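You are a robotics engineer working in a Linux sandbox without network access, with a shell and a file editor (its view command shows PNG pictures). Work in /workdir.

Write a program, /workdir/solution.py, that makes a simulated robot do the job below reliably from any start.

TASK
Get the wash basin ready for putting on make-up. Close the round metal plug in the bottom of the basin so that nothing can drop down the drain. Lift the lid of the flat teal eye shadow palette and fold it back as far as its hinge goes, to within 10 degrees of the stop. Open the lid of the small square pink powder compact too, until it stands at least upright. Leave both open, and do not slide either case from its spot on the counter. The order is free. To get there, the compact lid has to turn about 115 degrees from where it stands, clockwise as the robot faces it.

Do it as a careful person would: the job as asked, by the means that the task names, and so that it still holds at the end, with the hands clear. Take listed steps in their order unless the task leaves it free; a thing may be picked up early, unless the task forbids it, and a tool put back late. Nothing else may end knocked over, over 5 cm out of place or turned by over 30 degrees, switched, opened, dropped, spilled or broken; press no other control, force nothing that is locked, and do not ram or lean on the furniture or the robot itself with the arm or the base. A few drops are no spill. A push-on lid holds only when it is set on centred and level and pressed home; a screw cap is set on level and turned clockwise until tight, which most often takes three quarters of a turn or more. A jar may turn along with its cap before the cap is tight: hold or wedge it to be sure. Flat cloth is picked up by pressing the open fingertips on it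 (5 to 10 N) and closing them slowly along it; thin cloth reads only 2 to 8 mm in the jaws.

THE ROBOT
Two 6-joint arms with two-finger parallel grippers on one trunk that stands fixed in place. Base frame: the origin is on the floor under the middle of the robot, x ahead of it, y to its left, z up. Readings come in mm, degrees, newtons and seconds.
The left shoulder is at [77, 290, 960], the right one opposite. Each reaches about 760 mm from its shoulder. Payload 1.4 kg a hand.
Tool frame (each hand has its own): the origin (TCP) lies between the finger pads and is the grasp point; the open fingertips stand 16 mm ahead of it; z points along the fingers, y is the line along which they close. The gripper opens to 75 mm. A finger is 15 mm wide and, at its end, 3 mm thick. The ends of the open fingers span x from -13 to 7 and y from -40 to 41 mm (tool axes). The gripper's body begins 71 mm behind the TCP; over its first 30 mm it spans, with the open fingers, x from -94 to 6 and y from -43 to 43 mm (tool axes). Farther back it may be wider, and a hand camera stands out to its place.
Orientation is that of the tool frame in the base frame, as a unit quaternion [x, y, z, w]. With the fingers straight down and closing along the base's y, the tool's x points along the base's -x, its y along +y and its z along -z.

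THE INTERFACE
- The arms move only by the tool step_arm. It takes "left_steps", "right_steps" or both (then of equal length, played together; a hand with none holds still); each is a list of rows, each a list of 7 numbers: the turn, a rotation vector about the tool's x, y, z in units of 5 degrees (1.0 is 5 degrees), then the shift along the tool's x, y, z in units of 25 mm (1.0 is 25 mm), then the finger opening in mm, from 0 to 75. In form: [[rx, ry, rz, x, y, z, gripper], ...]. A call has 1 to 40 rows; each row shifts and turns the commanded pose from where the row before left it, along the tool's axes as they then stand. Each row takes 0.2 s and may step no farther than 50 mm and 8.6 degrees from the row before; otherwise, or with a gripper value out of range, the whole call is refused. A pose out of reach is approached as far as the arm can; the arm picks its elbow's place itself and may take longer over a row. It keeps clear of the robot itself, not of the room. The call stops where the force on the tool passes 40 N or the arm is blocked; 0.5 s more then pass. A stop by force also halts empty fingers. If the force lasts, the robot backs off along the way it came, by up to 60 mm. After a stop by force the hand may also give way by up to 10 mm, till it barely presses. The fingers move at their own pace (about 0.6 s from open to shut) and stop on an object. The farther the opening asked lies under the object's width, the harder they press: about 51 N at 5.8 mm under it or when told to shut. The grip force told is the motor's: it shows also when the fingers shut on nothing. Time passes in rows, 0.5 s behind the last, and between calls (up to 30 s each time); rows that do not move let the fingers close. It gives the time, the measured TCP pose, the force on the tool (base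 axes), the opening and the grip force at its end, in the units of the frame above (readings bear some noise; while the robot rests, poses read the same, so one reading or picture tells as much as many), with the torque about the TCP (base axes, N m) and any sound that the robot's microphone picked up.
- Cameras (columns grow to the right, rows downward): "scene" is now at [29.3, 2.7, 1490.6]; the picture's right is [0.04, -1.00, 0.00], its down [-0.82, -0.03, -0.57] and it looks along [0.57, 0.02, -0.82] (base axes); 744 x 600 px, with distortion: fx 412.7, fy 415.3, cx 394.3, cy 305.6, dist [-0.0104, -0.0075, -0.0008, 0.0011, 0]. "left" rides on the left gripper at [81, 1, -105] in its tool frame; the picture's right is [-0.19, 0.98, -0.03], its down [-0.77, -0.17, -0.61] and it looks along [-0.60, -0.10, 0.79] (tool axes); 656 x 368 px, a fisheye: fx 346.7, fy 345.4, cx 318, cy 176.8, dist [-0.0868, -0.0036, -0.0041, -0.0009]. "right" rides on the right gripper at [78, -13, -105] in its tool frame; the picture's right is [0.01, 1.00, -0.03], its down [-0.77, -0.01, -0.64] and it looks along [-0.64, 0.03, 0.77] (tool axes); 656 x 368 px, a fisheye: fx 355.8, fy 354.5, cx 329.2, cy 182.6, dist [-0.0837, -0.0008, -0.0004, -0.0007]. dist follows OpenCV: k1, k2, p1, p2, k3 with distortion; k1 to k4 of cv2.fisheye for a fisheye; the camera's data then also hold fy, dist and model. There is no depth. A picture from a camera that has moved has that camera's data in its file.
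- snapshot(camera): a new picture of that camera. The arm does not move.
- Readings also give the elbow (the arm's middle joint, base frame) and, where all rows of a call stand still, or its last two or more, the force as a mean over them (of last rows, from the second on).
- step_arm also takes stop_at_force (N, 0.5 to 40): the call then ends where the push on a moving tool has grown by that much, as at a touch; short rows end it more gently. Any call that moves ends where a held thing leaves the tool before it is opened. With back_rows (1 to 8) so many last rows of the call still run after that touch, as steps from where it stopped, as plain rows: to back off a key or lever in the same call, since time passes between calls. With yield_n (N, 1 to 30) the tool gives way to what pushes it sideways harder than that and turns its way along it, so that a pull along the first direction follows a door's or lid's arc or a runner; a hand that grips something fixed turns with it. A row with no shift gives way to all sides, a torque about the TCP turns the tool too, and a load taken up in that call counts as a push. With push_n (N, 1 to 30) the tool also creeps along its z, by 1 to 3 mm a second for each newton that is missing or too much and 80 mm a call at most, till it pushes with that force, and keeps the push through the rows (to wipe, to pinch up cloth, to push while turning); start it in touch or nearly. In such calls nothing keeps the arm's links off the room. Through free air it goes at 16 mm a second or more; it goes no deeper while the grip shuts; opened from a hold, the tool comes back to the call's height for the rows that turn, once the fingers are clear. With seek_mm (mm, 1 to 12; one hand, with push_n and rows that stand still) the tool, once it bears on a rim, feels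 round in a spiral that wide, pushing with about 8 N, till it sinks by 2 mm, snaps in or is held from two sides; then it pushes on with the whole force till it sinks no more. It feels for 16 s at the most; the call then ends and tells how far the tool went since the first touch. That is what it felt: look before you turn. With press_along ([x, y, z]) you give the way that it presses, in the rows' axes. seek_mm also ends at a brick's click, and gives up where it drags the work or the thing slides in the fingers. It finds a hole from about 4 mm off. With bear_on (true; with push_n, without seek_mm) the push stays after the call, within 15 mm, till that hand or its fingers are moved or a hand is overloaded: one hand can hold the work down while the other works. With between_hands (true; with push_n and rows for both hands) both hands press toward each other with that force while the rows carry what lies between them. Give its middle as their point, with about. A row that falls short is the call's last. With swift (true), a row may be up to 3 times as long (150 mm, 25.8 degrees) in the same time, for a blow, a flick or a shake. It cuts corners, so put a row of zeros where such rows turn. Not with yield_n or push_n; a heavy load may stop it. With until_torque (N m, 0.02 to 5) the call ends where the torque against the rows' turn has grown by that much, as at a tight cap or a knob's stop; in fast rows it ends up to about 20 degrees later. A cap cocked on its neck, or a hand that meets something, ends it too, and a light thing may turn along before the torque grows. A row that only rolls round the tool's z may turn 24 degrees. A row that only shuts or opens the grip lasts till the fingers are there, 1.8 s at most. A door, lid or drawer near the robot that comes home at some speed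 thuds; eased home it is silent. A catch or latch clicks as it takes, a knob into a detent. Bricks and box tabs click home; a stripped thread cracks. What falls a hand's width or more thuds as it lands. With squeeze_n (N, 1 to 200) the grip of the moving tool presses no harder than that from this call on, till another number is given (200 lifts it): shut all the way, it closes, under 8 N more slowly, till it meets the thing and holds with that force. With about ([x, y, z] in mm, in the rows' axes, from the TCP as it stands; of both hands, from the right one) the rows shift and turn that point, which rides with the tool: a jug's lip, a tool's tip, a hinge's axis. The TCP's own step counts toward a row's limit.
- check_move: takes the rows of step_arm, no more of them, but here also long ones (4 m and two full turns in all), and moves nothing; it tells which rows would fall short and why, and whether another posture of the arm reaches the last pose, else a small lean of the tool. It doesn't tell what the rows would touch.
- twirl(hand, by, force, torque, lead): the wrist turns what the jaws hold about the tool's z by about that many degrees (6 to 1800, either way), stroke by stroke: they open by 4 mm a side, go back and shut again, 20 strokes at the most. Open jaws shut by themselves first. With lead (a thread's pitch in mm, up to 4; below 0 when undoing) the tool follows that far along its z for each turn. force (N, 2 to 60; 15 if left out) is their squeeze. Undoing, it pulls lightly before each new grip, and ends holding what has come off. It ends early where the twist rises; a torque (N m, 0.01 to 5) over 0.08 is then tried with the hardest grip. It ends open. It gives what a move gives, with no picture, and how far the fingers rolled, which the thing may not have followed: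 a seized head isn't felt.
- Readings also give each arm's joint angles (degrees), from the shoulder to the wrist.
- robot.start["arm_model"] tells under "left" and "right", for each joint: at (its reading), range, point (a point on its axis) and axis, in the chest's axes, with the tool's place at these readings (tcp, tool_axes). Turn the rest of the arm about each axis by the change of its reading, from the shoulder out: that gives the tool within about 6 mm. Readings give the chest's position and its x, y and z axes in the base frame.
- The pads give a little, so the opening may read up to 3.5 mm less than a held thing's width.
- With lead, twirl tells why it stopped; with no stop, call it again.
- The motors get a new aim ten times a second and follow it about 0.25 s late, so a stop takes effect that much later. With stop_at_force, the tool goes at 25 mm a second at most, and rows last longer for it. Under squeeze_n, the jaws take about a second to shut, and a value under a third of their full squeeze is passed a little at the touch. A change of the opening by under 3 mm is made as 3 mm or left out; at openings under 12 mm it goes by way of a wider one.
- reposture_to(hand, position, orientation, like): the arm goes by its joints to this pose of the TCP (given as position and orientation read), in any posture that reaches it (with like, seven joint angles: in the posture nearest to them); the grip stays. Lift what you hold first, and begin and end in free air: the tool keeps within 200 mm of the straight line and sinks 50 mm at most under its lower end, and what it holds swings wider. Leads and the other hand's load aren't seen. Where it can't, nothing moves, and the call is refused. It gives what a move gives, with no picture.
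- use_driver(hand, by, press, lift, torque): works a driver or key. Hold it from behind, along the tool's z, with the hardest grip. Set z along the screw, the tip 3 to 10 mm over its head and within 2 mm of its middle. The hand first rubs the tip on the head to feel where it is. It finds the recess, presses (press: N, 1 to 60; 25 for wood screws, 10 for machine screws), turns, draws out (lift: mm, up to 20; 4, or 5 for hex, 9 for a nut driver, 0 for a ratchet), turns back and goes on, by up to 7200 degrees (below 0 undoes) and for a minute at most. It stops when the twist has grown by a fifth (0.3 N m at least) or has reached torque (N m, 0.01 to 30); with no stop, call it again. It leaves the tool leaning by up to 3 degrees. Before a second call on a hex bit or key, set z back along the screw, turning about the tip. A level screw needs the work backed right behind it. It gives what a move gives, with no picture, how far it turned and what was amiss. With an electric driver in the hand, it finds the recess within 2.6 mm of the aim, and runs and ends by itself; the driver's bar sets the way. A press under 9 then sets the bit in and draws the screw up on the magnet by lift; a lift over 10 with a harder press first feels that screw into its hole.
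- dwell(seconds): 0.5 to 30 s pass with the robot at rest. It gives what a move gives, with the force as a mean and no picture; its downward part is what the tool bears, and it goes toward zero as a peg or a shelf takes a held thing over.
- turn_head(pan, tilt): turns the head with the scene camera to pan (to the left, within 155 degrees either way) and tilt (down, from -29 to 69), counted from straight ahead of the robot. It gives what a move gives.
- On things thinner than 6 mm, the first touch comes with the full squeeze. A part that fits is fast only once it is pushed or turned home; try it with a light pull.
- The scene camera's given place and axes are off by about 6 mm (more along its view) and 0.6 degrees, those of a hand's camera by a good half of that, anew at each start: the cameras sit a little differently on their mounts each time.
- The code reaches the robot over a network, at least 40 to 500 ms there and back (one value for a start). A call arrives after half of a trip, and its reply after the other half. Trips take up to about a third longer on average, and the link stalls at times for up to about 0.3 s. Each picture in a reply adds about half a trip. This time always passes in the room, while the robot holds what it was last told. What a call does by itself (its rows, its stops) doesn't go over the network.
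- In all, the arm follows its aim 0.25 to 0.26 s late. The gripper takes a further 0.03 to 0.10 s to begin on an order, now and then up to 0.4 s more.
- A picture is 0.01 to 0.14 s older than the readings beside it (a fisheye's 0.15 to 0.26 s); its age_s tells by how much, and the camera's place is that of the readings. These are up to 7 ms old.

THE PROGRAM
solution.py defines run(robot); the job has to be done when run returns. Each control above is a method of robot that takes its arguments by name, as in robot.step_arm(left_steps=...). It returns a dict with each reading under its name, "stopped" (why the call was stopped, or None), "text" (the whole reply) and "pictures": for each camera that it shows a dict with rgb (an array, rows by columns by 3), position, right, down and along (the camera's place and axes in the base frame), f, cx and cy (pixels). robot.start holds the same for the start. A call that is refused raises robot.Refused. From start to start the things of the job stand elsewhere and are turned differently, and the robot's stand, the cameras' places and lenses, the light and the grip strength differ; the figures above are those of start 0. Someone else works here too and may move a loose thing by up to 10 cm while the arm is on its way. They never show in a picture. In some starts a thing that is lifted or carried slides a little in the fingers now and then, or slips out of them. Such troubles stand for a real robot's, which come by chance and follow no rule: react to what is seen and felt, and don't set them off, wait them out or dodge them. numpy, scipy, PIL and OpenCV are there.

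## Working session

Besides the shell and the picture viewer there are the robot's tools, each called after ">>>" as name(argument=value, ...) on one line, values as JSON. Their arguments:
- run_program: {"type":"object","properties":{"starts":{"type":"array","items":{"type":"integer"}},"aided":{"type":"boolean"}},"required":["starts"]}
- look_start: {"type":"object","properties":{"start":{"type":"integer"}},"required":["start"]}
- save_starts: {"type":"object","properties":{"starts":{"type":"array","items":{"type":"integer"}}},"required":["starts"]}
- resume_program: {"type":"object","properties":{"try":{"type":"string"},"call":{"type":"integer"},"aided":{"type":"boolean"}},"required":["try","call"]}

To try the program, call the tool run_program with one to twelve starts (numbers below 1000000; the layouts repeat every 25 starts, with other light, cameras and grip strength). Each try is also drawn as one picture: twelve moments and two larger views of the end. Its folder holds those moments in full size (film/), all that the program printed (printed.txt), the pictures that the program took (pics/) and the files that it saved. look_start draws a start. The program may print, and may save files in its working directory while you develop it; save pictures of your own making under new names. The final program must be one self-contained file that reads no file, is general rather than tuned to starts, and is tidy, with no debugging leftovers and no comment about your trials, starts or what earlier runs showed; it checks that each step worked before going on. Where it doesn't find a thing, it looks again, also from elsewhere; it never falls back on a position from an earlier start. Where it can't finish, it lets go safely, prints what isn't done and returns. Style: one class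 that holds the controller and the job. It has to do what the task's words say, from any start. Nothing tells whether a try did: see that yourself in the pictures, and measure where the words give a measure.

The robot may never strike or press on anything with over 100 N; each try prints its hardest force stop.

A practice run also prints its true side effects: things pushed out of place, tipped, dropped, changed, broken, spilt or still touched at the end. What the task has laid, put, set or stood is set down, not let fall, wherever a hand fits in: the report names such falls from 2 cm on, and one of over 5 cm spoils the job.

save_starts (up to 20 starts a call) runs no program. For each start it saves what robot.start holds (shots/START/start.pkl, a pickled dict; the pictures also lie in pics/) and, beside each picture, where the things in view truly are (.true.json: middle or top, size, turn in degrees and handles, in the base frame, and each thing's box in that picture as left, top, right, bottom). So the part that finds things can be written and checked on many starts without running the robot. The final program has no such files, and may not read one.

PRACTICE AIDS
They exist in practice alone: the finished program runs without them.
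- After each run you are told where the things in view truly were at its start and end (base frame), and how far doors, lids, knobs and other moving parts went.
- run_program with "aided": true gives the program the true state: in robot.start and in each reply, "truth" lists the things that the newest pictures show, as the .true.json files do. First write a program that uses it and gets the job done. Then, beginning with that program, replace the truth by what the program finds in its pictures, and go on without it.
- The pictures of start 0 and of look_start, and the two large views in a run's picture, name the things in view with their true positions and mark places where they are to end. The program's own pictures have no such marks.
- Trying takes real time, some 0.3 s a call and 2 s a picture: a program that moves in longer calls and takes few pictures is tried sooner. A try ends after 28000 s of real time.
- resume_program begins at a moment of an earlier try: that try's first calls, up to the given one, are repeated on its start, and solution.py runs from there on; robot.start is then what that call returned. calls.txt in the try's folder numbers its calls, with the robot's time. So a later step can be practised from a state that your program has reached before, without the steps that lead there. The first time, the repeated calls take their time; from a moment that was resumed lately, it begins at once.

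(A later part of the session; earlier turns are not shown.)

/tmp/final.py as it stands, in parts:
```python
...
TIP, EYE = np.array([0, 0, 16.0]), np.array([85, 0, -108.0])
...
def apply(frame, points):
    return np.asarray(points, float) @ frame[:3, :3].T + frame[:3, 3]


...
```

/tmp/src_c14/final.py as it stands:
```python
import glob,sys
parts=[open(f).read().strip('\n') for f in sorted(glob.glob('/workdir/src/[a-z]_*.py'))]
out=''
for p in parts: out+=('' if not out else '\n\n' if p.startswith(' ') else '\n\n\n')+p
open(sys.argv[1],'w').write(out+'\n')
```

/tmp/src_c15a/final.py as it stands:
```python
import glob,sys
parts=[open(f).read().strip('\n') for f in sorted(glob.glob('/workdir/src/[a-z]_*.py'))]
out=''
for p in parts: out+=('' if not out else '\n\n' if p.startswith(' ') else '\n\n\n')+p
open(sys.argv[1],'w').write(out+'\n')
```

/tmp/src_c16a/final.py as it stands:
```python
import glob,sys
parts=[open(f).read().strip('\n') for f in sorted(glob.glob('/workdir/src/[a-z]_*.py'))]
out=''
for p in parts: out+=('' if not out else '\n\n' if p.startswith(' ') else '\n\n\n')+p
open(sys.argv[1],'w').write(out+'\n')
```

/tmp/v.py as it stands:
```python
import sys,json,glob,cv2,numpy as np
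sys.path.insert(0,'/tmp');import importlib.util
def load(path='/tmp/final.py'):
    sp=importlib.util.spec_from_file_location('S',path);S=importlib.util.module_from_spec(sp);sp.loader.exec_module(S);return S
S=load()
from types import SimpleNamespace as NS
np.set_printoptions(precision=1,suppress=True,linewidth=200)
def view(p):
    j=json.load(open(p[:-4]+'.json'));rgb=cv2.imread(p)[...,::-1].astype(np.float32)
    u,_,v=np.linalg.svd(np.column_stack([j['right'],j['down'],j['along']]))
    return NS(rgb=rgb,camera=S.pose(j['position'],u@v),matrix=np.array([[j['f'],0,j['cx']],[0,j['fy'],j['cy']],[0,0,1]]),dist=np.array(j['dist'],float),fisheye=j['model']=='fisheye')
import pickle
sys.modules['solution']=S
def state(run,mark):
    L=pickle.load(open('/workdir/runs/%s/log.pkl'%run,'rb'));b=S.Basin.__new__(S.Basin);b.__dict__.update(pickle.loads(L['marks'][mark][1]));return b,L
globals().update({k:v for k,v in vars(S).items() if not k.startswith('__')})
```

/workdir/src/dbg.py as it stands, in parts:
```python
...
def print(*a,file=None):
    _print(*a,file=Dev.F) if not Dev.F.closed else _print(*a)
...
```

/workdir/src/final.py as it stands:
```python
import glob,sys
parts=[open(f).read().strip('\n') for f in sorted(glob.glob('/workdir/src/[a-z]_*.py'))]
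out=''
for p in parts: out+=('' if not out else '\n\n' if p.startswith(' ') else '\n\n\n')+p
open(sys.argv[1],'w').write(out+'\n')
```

```bash
cd /workdir && cut -c1-150 runs/137_start371/track.txt | sed -n '1,200p' | grep -v "^$" | tail -100; cat > /tmp/a.py <<'E'
exec(open('/tmp/v.py').read())
for r in ('137_start54',):
    L=pickle.load(open('/workdir/runs/%s/log.pkl'%r,'rb'));n=[int(k[4:]) for k in L['marks'] if k.startswith('down')][0]
    for e in L['log']:
        if n-18<e['n']<=n: print(e['n'],e['h'][0],apply(e['tool'],TIP),'lag',e['lag'],e['g'],e['stop'] or '')
E
python /tmp/a.py
```

```text
ROOM [-14.7 -18.8   4. ] 0.2
MARK plug 17 9.2
MARK palette 17 9.2
20 l sup 0.91 k0.985 L0 [21.  65.1 90.9] y [-19  49 -23] 75.1 -0.0
TAKE palette left [30.  -0.1  9.2] [-13.9   6.9 -98.8] score 8.0
24 l sup 1.00 k0.985 L0 [ -6.4 -47.7  95.6] y [-1 55 17] 75.1 -0.0
27 l sup 0.99 k0.985 L0 [-17.2 -18.8  67.1] y [ 1 56 10] 75.1 -0.0
29 l sup 1.00 k0.985 L0 [ 13.7 -11.1  56.5] y [ 0 56 10] 75.1 -0.0
33 l sup 1.00 k0.985 L0 [28.1 -4.  35.3] y [ 0 56 10] 75.1 -0.0
37 l sup 1.00 k0.985 L0 [28.7 -4.9 19.4] y [ 0 56 11] 75.1 -0.0
41 l sup 0.95 k0.985 L0 [30.3  1.8 17.8] y [ 0 56 12] 75.1 -0.0
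45 l sup 0.97 k0.985 L0 [36.7  0.3  5.9] y [ 4 57  7] 74.7 -0.0
49 l sup 1.00 k0.985 L0 [34.5  2.  10.7] y [ 1 57  7] 75.1 -0.0
53 l sup 1.00 k0.985 L0 [30.  -1.5  7. ] y [ 0 57  7] 75.1 -0.0
56 l sup 1.00 k0.994 L0 [30.4 -0.  15. ] y [ 0 57  7] 68.8 -0.0
57 TEXT stopped in row 4 (left hand): the held thing left the tool; the commanded pose is now the measured one
Trying again: palette, as the palette has slipped from a hand.
MARK palette 61 78.3
64 l sup 0.99 k0.991 L0 [-38.7 -44.8  97.3] y [12 51 23] 75.1 -0.0
TAKE palette left [ 51.3 -21.4  15.6] [-41.3  88.7 -20.8] score -12.0
68 l sup 0.99 k0.991 L0 [  -4.  -164.8   64.4] y [-7  6 57] 75.1 -0.0
70 l sup 0.97 k0.991 L0 [   2.9 -118.6   54.3] y [-5 10 56] 42.2 -0.0
72 l sup 0.95 k0.991 L0 [ 41.1 -85.2  47.4] y [-5 11 56] 42.2 -0.0
74 l sup 1.00 k0.991 L0 [ 69.9 -60.8  48.6] y [-5 11 56] 42.2 -0.0
78 l sup 0.97 k0.991 L0 [ 67.3 -50.9  14. ] y [-5 11 56] 42.2 -0.0
81 l sup 0.93 k0.991 L0 [ 54.3 -24.3  14.6] y [-5 11 56] 42.2 -0.0
MARK up88 88 128.3
SETTING (0, 0, -1) 103 0
TAKE palette right [-18.   -0.    5.3] [55.9  1.  82.9] score 0.0
93 r sup 0.53 k0.991 L0 [-127.   -10.1  -56.2] y [-4 57 -8] 75.1 -0.0
96 r sup 0.53 k0.991 L0 [-70.1 -12.4 -52.6] y [  0  56 -12] 75.1 -0.0
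99 r sup 0.50 k0.991 L0 [-38.5  -4.1 -29.8] y [ -1  56 -12] 75.1 -0.0
103 r sup 0.44 k0.991 L0 [-18.4  -4.1 -19.6] y [ -1  56 -11] 75.1 -0.0
107 r sup 0.46 k0.991 L0 [-6.  -7.2 -6.2] y [  0  56 -12] 75.1 -0.0
111 r sup 0.57 k0.991 L0 [-18.5   5.7  12.3] y [  0  56 -12] 75.1 -0.0
115 r sup 0.56 k0.991 L0 [-18.8   4.7  15.8] y [-1 57  0] 75.1 -0.0
119 r sup 0.51 k0.991 L0 [-23.3   7.4  11.9] y [-2 57  0] 75.1 -0.0
123 r sup 0.59 k0.991 L0 [-20.3   5.7  14. ] y [-1 57 -1] 75.1 -0.0
PINCH r base exp 69.4 got 75.1 out 0.0
Trying again, as the right hand has missed the palette.
TAKE palette right [-18.   -0.    5.3] [55.9  1.  82.9] score 9.0
130 r sup 0.83 k0.991 L0 [-138.8  -35.   -24.8] y [-13  56  -4] 75.1 -0.0
133 r sup 0.38 k0.991 L0 [-36.3  -3.9 -26.5] y [ -2  56 -10] 75.1 -0.0
136 r sup 0.40 k0.991 L0 [-46.1  -5.9 -40.2] y [ -1  56 -12] 75.1 -0.0
140 r sup 0.32 k0.991 L0 [-19.3  -5.2 -17.9] y [ -2  56 -11] 75.1 -0.0
144 r sup 0.33 k0.991 L0 [-20.2  -4.7 -12.4] y [ -1  56 -12] 75.1 -0.0
148 r sup 0.28 k0.991 L0 [-12.8  -6.6  -5.2] y [  0  56 -11] 75.1 -0.0
152 r sup 0.24 k0.991 L0 [-16.7   1.1   0.4] y [ -2  56 -10] 75.1 -0.0
156 r sup 0.07 k0.991 L0 [-17.5   0.5   7.9] y [ 0 57  0] 75.1 -0.0
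159 r sup 0.10 k0.991 L0 [-14.9  -3.1   9.6] y [ 1 57  0] 75.1 -0.0
163 r sup 0.14 k0.991 L0 [-15.3  -4.    9.8] y [ 1 57 -1] 75.1 -0.0
PINCH r base exp 69.4 got 73.3 out 0.0
166 r sup 0.59 k1.047 L0 [-37.    1.8   3.5] y [ 6 57 -1] 72.9 -0.0
169 r sup 0.89 k1.047 L0 [-35.1   1.3   7.7] y [ 9 56  6] 72.5 -0.0
172 r sup 0.47 k1.047 L0 [-35.1   1.5   7.6] y [ 9 56  5] 72.5 0.1
TAKE palette left [22.   0.8 14. ] [ 55.9   0.  -82.9] score 25.0
174 l sup 0.97 k1.047 L0 [-81.6 -24.8  98.6] y [ 2 56 12] 75.1 0.1
176 l sup 0.99 k1.047 L0 [-69.4  -8.7  66.4] y [-1 56 10] 75.1 0.0
178 l sup 0.98 k1.047 L0 [-14.3  -8.1  48.9] y [ 0 56 11] 75.1 0.0
182 l sup 0.99 k1.047 L0 [24.3 -4.2 37.5] y [ 0 56 11] 75.1 0.0
186 l sup 0.88 k1.047 L0 [21.8 -9.4 22.6] y [ 1 56 11] 75.1 0.0
189 l sup 0.88 k1.047 L0 [20.9  2.  23.7] y [ 0 56 11] 75.1 0.0
191 l sup 0.50 k1.047 L0 [21.   2.8 15.8] y [ 0 57  7] 75.1 0.0
195 l sup 0.53 k1.047 L0 [19.3  3.7 15.8] y [ 1 57  3] 75.1 0.0
198 l sup 0.61 k1.047 L0 [20.2  4.1 17.4] y [-1 57  1] 75.1 -0.0
200 l sup 0.62 k1.047 L0 [20.3  2.8 17.4] y [-2 57  1] 75.1 -0.0
204 l sup 0.60 k1.047 L0 [22.   1.8 16.7] y [-3 57  1] 75.1 -0.0
206 l sup 0.57 k1.047 L0 [19.3  0.7 11.9] y [-3 57  1] 75.1 -0.0
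210 l sup 0.49 k1.047 L0 [21.2 -1.  15.1] y [ 0 57  0] 75.1 -0.0
PINCH l lid exp 73.3 got 69.2 out 0.0
PINCH l lid exp 73.3 got 68.9 out 8.4
217 l sup 0.88 k0.989 L0 [23.3  0.3 17.8] y [ 1 57 -1] 68.1 -0.0
223 r sup 0.96 k1.047 L55 [-34.9   1.2   7.6] y [ 7 57  5] 71.4 54.6
Trying again, as the hands find no place to meet.
225 r sup 0.97 k1.047 L55 [-35.    1.2   7.5] y [ 7 57  5] 71.4 54.6
Trying again, as the hands find no place to meet.
227 r sup 0.96 k1.047 L55 [-35.    1.2   7.5] y [ 7 57  5] 71.4 54.6
Trying again, as the hands find no place to meet.
229 r sup 0.96 k1.047 L55 [-35.    1.2   7.6] y [ 7 57  5] 71.4 54.6
Trying again, as the hands find no place to meet.
231 r sup 0.96 k1.047 L55 [-34.9   1.2   7.6] y [ 7 57  5] 71.4 54.5
Trying again, as the hands find no place to meet.
233 r sup 0.96 k1.047 L55 [-34.9   1.2   7.6] y [ 7 57  5] 71.4 54.5
Trying again, as the hands find no place to meet.
235 r sup 0.97 k1.047 L55 [-34.9   1.2   7.6] y [ 7 57  5] 71.4 54.5
Trying again, as the hands find no place to meet.
237 r sup 0.97 k1.047 L55 [-35.    1.2   7.5] y [ 7 57  5] 71.4 54.5
Not done: putting the palette back; its spot is out of reach, so it goes in the bowl.
MARK down239 239 353.6
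241 r sup 0.95 k1.047 L55 [-35.3   1.3   7.3] y [ 7 57  5] 71.4 54.5
DOWN palette 60
Trying again: palette, as the hands find no place to meet.
MARK palette 250 380.3
Not done: palette, as the scene camera has lost the palette.
197 l [ 363.    42.8 1227.9] lag [ 0.1 -0.4  0.8 -0.1  0.   0. ] 6.0 
198 l [ 363.    42.8 1227.8] lag [ 0.1 -0.4  0.5  0.5 -0.  -0.2] 5.8 
200 r [ 402.7   -1.4 1174.7] lag [-0.4  0.5 -2.8  2.  -0.6 -2.3] 74.2 
200 l [ 366.7   38.2 1245.3] lag [ 0.2 -0.2 -0.3  1.   0.4  0.4] 5.7 
201 r [ 403.1   -2.1 1174.1] lag [-0.3  0.5 -2.9  2.  -0.7 -1.9] 75.0 
202 r [ 404.1   -2.5 1174.5] lag [-0.8  0.5 -2.6  1.8  0.9 -1.6] 75.0 
202 l [ 366.9   39.2 1245.5] lag [ 0.  -0.6  0.1  1.1  0.3  0.4] 5.7 
203 r [ 404.9   -3.8 1174.4] lag [-1.2  0.6 -2.5  2.   2.5 -1.6] 75.0 
203 l [ 367.2   39.7 1245.9] lag [-0.1 -0.9  0.1  1.8  0.3  0.3] 5.7 
204 r [ 406.    -4.5 1174.1] lag [-1.8  0.5 -2.2  1.2  4.  -0.9] 75.0 
204 l [ 367.4   40.  1245.8] lag [-0.4 -1.2  0.   2.4  0.1  0.2] 5.7 
205 r [ 407.1   -5.2 1174.4] lag [-2.3  0.5 -2.1  1.3  5.4 -0.9] 75.1 
205 l [ 367.6   40.2 1245.8] lag [-0.5 -1.6 -0.   3.1  0.1  0. ] 5.7 
206 r [ 408.2   -6.2 1174.3] lag [-2.7  0.5 -2.   1.5  7.1 -0.9] 75.1 
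206 l [ 367.6   40.7 1245.7] lag [-0.8 -1.8 -0.1  3.8  0.1 -0.1] 5.7 
207 r [ 409.1   -6.9 1174.2] lag [-3.2  0.6 -1.9  1.3  8.5 -0.5] 75.1 
207 l [ 367.5   41.  1245.9] lag [-1.  -2.1  0.   4.3 -0.1 -0.1] 5.7 
208 r [ 410.4   -8.  1174.6] lag [-3.8  0.6 -1.8  1.5  9.8 -0.2] 75.1 
208 l [ 367.7   41.3 1246.2] lag [-1.3 -2.4 -0.1  5.2 -0.1 -0.2] 5.7 
209 r [ 410.9   -8.4 1175.7] lag [-4.4  0.6 -1.8  1.9 11.2 -0.3] 75.1 
209 l [ 368.    41.3 1247.2] lag [-1.5 -2.9  0.5  5.4 -0.1 -0. ] 5.8 
210 r [ 411.8   -9.  1175.9] lag [-4.9  0.6 -1.7  2.  12.7 -0.2] 75.1 
210 l [ 367.9   41.5 1247.4] lag [-1.7 -3.2  0.4  6.2 -0.  -0.1] 5.8 
211 r [ 406.4   -7.8 1175.2] lag [ 0.6  0.9 -2.4  0.6 -0.5 -1.3] 75.1 
211 l [ 370.5   36.6 1245.8] lag [ 0.1 -1.   0.6  0.9  0.1  0.3] 5.8 
212 r [ 406.3   -7.8 1175.2] lag [ 0.6  0.9 -2.4  0.6 -0.4 -1.3] 75.1 
213 r [ 395.3  -35.7 1179.9] lag [-4.   0.8 -2.6  3.7  5.6 -2.6] 75.1 
214 r [ 359.4 -174.2 1361.7] lag [ 1.4  1.7 -2.4  2.1  1.7 -1. ] 75.0 
```

```bash
cd /workdir; md5sum solution.py keep/solution_run131.py; wc -l src/*.py; ls keep; diff -r src keep/src_run131 | head -200
```

```text
f4181f0971cd2719283a8776e84f522c  solution.py
397c9152b76904940c89d00fa65258cd  keep/solution_run131.py
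   179 src/a_head.py
   369 src/b_view.py
   190 src/b_ways.py
   288 src/c_robot.py
    99 src/d_job.py
   100 src/dbg.py
   403 src/e_case.py
    83 src/f_plug.py
     5 src/final.py
   244 src/g_run.py
  1960 total
solution_run131.py
src_run131
diff -r src/dbg.py keep/src_run131/dbg.py
62,63c62,63
<     def fold_back(s,case,error):
<         s.mark('spread%d'%s.robot.n,args=(case,));print('SPREAD');Basin.fold_back(s,case,error)
---
>     def fold_back(s,case):
>         s.mark('spread%d'%s.robot.n,args=(case,));print('SPREAD');Basin.fold_back(s,case)
diff -r src/e_case.py keep/src_run131/e_case.py
207,210c207
<         held = self.held.pop(hand, None)
<         self.grip(hand, held.grip.opening if held else 75)
<         if held and self.held and held.width > TIGHT:
<             self.pull_off(hand, self.tool(hand)[:3, :3] @ held.grip.frame[:3, :3].T @ held.grip.normal)
---
>         self.grip(hand, self.held.pop(hand).grip.opening if hand in self.held else 75)
212,224d208
< 
<     def pull_off(self, hand, outward):
<         """Draws the open jaws off a case that may stick in them, while the hand that holds it pulls back."""
<         def apart():
<             return (apply(self.tool(hand), TIP) - apply(self.tool(OTHER[hand]), TIP)) @ outward
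< 
<         aims, start = dict(self.aim), apart()
<         for force in (*range(2, 19, 2), 0):
<             self.follow({side: self.line(side, self.loaded(side, aims[side], sense * force * outward), mm=8)
<                          for side, sense in ((hand, 1), (OTHER[hand], -1))})
<             if apart() > start + 15:
<                 return
<         raise RuntimeError(f"the case sticks in the open {hand} jaws")
diff -r src/g_run.py keep/src_run131/g_run.py
124,129d123
<     def lid_grip(self, case, stance):
<         """The best pinch on the open lid's faces for standing the lid at this angle to the counter."""
<         grips = [face_grip(case, *place, case.lid) for place in self.lid_places(case)]
<         grips = [changed(grip, stance=stance, later=[face_grip(case, *grip.place, stance).frame]) for grip in grips]
<         return self.best_grip(case.frame, grips)
< 
136c130
<         self.set_down(grip.hand, spot, grip.stance)
---
>         self.set_down(grip.hand, spot, case.lid + TIPPED / 2)
147,148c141,142
<     def fold_back(self, case, error):
<         """Turns the half-open lid farther back, with the fingers between it and the base if they get there."""
---
>     def fold_back(self, case):
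>         """Turns the half-open lid farther back, with the fingers between it and the base."""
150,151d143
<         if grip.score == -np.inf:
<             return self.straighten(case, self.lid_grip(case, STOP), error)
175c167
<             grip = self.lid_grip(case, case.lid + TIPPED / 2)
---
>             grip = self.best_grip(case.frame, [face_grip(case, *place, case.lid) for place in self.lid_places(case)])
179c171
<                 self.fold_back(case, error)
---
>                 self.fold_back(case)
```

```bash
cd /workdir; cp keep/solution_run131.py solution.py; md5sum solution.py; cat src/g_run.py
```

```text
397c9152b76904940c89d00fa65258cd  solution.py

    # ---- turning the palette

    def pushing_rotations(self, case, step):
        """Turns of the tool, in the base frame, with the fingers slanting down toward a case."""
        angles = list(product(range(-30, 31, step), range(120, 161, 4), range(-90, 91, 15)))
        toward = axes(Z, case.frame[:3, 3] - shoulder(self.nearer_hand(case)))
        return toward @ Rotation.from_euler("ZYZ", angles, degrees=True).as_matrix()

    def turning_plan(self, case, spot, degrees, ease):
        """The cost and the first of up to three pushes that turn the palette by an angle and keep it on its spot."""
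        def stray(before, frame):
            left = apply(inverse(self.room) @ frame, corners)[:, 1]
            out, way = np.linalg.norm(frame[:2, 3] - [spot[:2], before[:2, 3]], axis=1)
            crowding = max(0, left.max() - SIDE_WALL) + 2 * max(0, BOWL_SIDE + 30 - left.mean())
            return 0.2 * way + max(0, out - 18) ** 2 / 8 + crowding

        def risk(push):  # instead of turning, the palette may slide along with the fingers and into the bowl
            slid = apply(inverse(self.room) @ case.frame, apply(push.motion, push.point) - push.point)
            return 4 * max(0, BOWL_SIDE + 22 - slid[1])

        corners = np.r_[CASE_SIZE[case.kind], 0] * case.scale / 2 * list(product((-1, 1), (-1, 1), [0]))
        away = unit((spot - shoulder(self.nearer_hand(case)))[:2])
        angles = [angle for angle in np.linspace(0, degrees, 7) if abs(angle) >= 10]
        pushes, plans = [push for angle in angles for push in rim_pushes(case, angle)], []
        for push, point in product(pushes, self.slipped):
            push.cost += 30 * (np.linalg.norm(push.point - point) < 8)
        for plan in (plan for count in (1, 2, 3) for plan in product(pushes, repeat=count)):
            if abs(sum(push.degrees for push in plan) - degrees) < 0.1:
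                frames = list(accumulate([case.frame] + [push.motion for push in plan], np.matmul))
                offset = frames[-1][:2, 3] - spot[:2]
                cost = risk(plan[0]) + sum(map(stray, frames, frames[1:])) + sum(push.cost for push in plan)
                plans.append((cost + 0.4 * np.linalg.norm(offset) + max(0, offset @ away), plan, frames))
        best = (np.inf, None)
        for cost, plan, frames in sorted(plans, key=lambda item: item[0]):
            for push, *ends in zip(plan, frames, frames[1:]):
                for frame in ends:
                    if cost < min(best[0], 120):
                        place, side = apply(frame, push.point)[:2], frame[:2, :3] @ push.outward
                        cost += 0.4 * max(0, 15 - ease(*(place / 8).round() * 8, *(side * 2.5).round()))
            if cost < min(best[0], 120):
                best = cost, plan[0]
        return best

    def shove(self, case, angles):
        """Makes the first push toward the easiest of these turns. Returns the palette and the turn's sense."""
        @cache
        def ease(x, y, *side):
            poke = SimpleNamespace(point=LID_TOP * Z, outward=unit([*side, 0]), pivot=ORIGIN, degrees=0)
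            grips = side_pushes(poke, self.pushing_rotations(case, 30))
            return self.best_grip(pose([x, y, spot[2]]), grips, [hand]).score

        hand, spot = self.nearer_hand(case), self.homes.get(case.kind, case).frame[:3, 3]
        plans = [self.turning_plan(case, spot, angle, ease) for angle in angles]
        _, push = min(plans, key=lambda plan: plan[0], default=(0, None))
        if push is None:
            return case, 0
        grips = side_pushes(push, case.frame[:3, :3].T @ self.pushing_rotations(case, 15))
        grip = self.best_grip(case.frame, grips, [hand])
        frame = self.approach(case, grip).frame
        for tool in (grip.frame, *grip.later):
            self.settle(hand, frame @ tool, tries=2, within=3, mm=4)
        self.glide(hand, *[pose(height * Z) @ self.tool(hand) for height in (0, 45)], mm=8)
        self.withdraw(hand)
        self.travel(hand, PARKED)
        turned = self.spot_again(case)
        if twist(inverse(case.frame) @ turned.frame)[2] / push.degrees < 0.3:
            self.slipped.append(push.point)
        return turned, np.sign(push.degrees)

    def swivel(self, case):
        """Turns the palette on its spot until the jaws can get across it. Returns it as it then lies."""
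        def score(frame):
            return self.best_grip(frame, grips, [self.nearer_hand(case)]).score

        grips, spot, senses = self.lifting_grips(case), self.homes.get(case.kind, case).frame[:3, 3], (1, -1)
        for count in range(11):
            if not any(senses) or score(case.frame) > -8 - 1.5 * count:
                break
            home = pose(spot, case.frame[:3, :3])
            goals = [max((score(home @ turn(Z, sense * angle)) - angle, sense * (angle + 4))
                         for angle in range(10, 91, 5)) for sense in senses]
            case, *senses = self.shove(case, [angle for worth, angle in goals if worth > -100])
        return case

    def swivel_back(self, kind):
        """Turns a palette that has stayed shut back to the way it lay."""
        case = self.inspect(kind)
        for _ in range(10):
            angle = twist(inverse(case.frame) @ self.homes[kind].frame)[2]
            if abs(angle) < 10:
                return
            case, sense = self.shove(case, [angle])
            if not sense:
                break
        raise RuntimeError("the fingers don't get it round")

    # ---- the job

    def pick_up(self, kind):
        """Lifts a shut case. Returns the grip for setting it down again and its spot as that arm reads it."""
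        case = self.inspect(kind)
        grips = self.lifting_grips(case)
        if kind == "palette" and self.best_grip(case.frame, grips, [self.nearer_hand(case)]).score < -22:
            corners = self.corner_grips(case)
            if self.tries_left and self.best_grip(case.frame, corners, [self.nearer_hand(case)]).score > -40:
                grips = corners
            else:
                case = self.swivel(case)
        home, settings = self.off_wall(self.homes.get(kind, case)).frame, self.setting_grips(case)
        for shift in range(0, 41, 8):  # the head may see the case farther off than it lies
            lifting, setting = max(([self.best_grip(case.frame, grips, [hand]),
                                     self.best_grip(drawn_in(hand, home, shift), settings, [hand])] for hand in HANDS),
                                   key=lambda pair: pair[0].score + pair[1].score)
            if setting.score > -np.inf:
                break
        else:
            raise RuntimeError("no hand could set it down open")
        spot, hand = self.take(case, lifting) @ inverse(case.frame) @ home, lifting.hand
        self.lift(hand)
        spots = [drawn_in(hand, spot, shift) for shift in range(0, 21, 4)]
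        return setting, next((s for s in spots if self.slack(joints_for(hand, s @ setting.later[-1])) > 0), spot)

    def lid_grip(self, case, stance):
        """The best pinch on the open lid's faces for standing the lid at this angle to the counter."""
        grips = [face_grip(case, *place, case.lid) for place in self.lid_places(case)]
        grips = [changed(grip, stance=stance, later=[face_grip(case, *grip.place, stance).frame]) for grip in grips]
        return self.best_grip(case.frame, grips)

    def straighten(self, case, grip, error):
        """Lifts the open case by its lid and sets it on its spot anew."""
        self.take(case, grip)
        spot = self.carried(grip.hand).frame @ nudge(0.8 * np.r_[error[:3, 3], twist(error)])
        self.lift(grip.hand, 20 + STOP - case.lid)
        self.review(grip.hand, swing=30)
        self.set_down(grip.hand, spot, grip.stance)

    def spread(self, hand, stroke):
        """Parts and shuts the fingers; the lower tip presses down in place while the upper one makes the stroke."""
        start = self.aim[hand]
        for share in np.linspace(0, 1, 7):
            self.opening[hand] = share * np.linalg.norm(stroke)
            self.move(hand, self.loaded(hand, pose(share / 2 * stroke) @ start, -2 * Z), mm=5)
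        self.opening[hand] = 0.0
        self.move(hand, *[pose(stroke / 2) @ start] * 3, mm=8)

    def fold_back(self, case, error):
        """Turns the half-open lid farther back, with the fingers between it and the base if they get there."""
        grip = self.best_grip(case.frame, self.folding_grips(case))
        if grip.score == -np.inf:
            return self.straighten(case, self.lid_grip(case, STOP), error)
        case, hand = self.approach(case, grip), grip.hand
        if grip.stroke is None:
            for tool in grip.later:
                self.settle(hand, case.frame @ tool, tries=2, within=2, mm=4)
        else:
            self.spread(hand, case.frame[:3, :3] @ grip.stroke)
        self.exits[hand] = unit(EYE - TIP) + 0.7 * lid_swing(case, STOP / 2)[:3, 1] @ grip.frame[:3, :3]
        self.withdraw(hand)
        self.grip(hand, 50)
        self.lids[case.kind] = self.track(hand, with_lid(case, STOP - 2), 1.5 * NEAR, least=0, any_lid=True).lid

    def open_case(self, kind):
        for attempt in range(6):
            if self.lids.get(kind, 0) < NEARLY_SHUT:
                setting, spot = self.pick_up(kind)
                self.open_in_hands(setting)
                self.set_down(setting.hand, spot, setting.lid)
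            home = self.off_wall(self.homes[kind])
            case = self.from_above(changed(home, lid=self.lids[kind]))
            error, self.lids[kind] = inverse(case.frame) @ home.frame, case.lid
            astray = max(np.linalg.norm(error[:2, 3]), abs(twist(error)[2]))
            if case.lid < NEARLY_SHUT:
                continue
            grip = self.lid_grip(case, case.lid + TIPPED / 2)
            if astray > 14 + attempt and grip.score > -60 and case.lid > 35:
                self.straighten(case, grip, error)
            elif case.lid < OPEN_ENOUGH[kind]:
                self.fold_back(case, error)
            elif astray > 22:
                raise RuntimeError("it stands off its spot")
            else:
                return
        raise RuntimeError("it doesn't stay wide open on its spot")

    def lay_down(self, hand):
        """Lays a case that can't be opened on its spot, else in the bowl, in whatever way the hand can."""
        held = self.held[hand]
        if held.grip.part == "corner":
            return self.put_back(hand)
        home = self.homes[held.kind].frame
        bowl = [apply(self.room, [-22, y, 15 - bowl_depth([-22, y])]) for y in (0, -70, -110, -140)]
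        places = [home] + [pose(point, home[:3, :3]) for point in bowl]
        tilts, yaws = (0, 180, 60, -60, 120, -120), sorted(range(-180, 180, 15), key=abs)
        for dip, place, tilt, yaw, lean in product((0, 45, -45), places, tilts, yaws, (0, 15, -15)):
            frame = place @ turn(Z, yaw) @ turn(Y, dip) @ turn(X, tilt + lean)
            frame[2, 3] += place[2, 3] + 10 - case_spheres(changed(held, frame=frame))[:, 2].min()
            postures = [joints_for(hand, pose(height * Z) @ frame @ inverse(held.frame)) for height in (0, 50)]
            if all(self.slack(q) > 6 and self.clearance(hand, q) > 15 for q in postures):
                if place is not home:
                    print(f"Not done: putting the {held.kind} back; its spot is out of reach, so it goes in the bowl.")
                return self.set_down(hand, frame, held.lid)
        raise RuntimeError(f"there is no place to lay the {held.kind} down")

    def clear_hands(self):
        """Lets go and parks the arms. Of two hands that hold a case, the one on the lid lays it down."""
        order = {hand: 1 + (held.grip.part != "base") for hand, held in self.held.items()}
        for hand in sorted(HANDS, key=lambda side: order.get(side, 0)):
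            if list(self.held) == [hand]:
                self.lay_down(hand)
            self.release(hand)
            self.travel(hand, PARKED)

    def give_up(self, reason):
        """Ends the present step without further tries."""
        self.tries_left = 0
        raise ValueError(reason)

    def attempt(self, name, step, *arguments):
        """Tries a step up to three times and leaves the hands clear. Tells whether it is done."""
        self.tries_left = 3
        while self.tries_left:
            self.tries_left -= 1
            try:
                try:
                    step(*arguments)
                finally:
                    self.clear_hands()
                return True
            except Exception as trouble:
                print(f"{'Trying again' if self.tries_left else 'Not done'}: {name}, as {trouble}.")
        return False

    def work(self):
        if self.attempt("finding the plug and the cases, and so the whole job", self.survey):
            self.attempt("closing the plug", self.close_plug)
            for kind in ("compact", "palette"):
                self.attempt(f"opening the {kind}", self.open_case, kind)
            if "palette" in self.homes and self.lids.get("palette", 0) < NEARLY_SHUT:
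                self.attempt("putting the shut palette straight", self.swivel_back, "palette")


def run(robot):
    Basin(robot).work()
```

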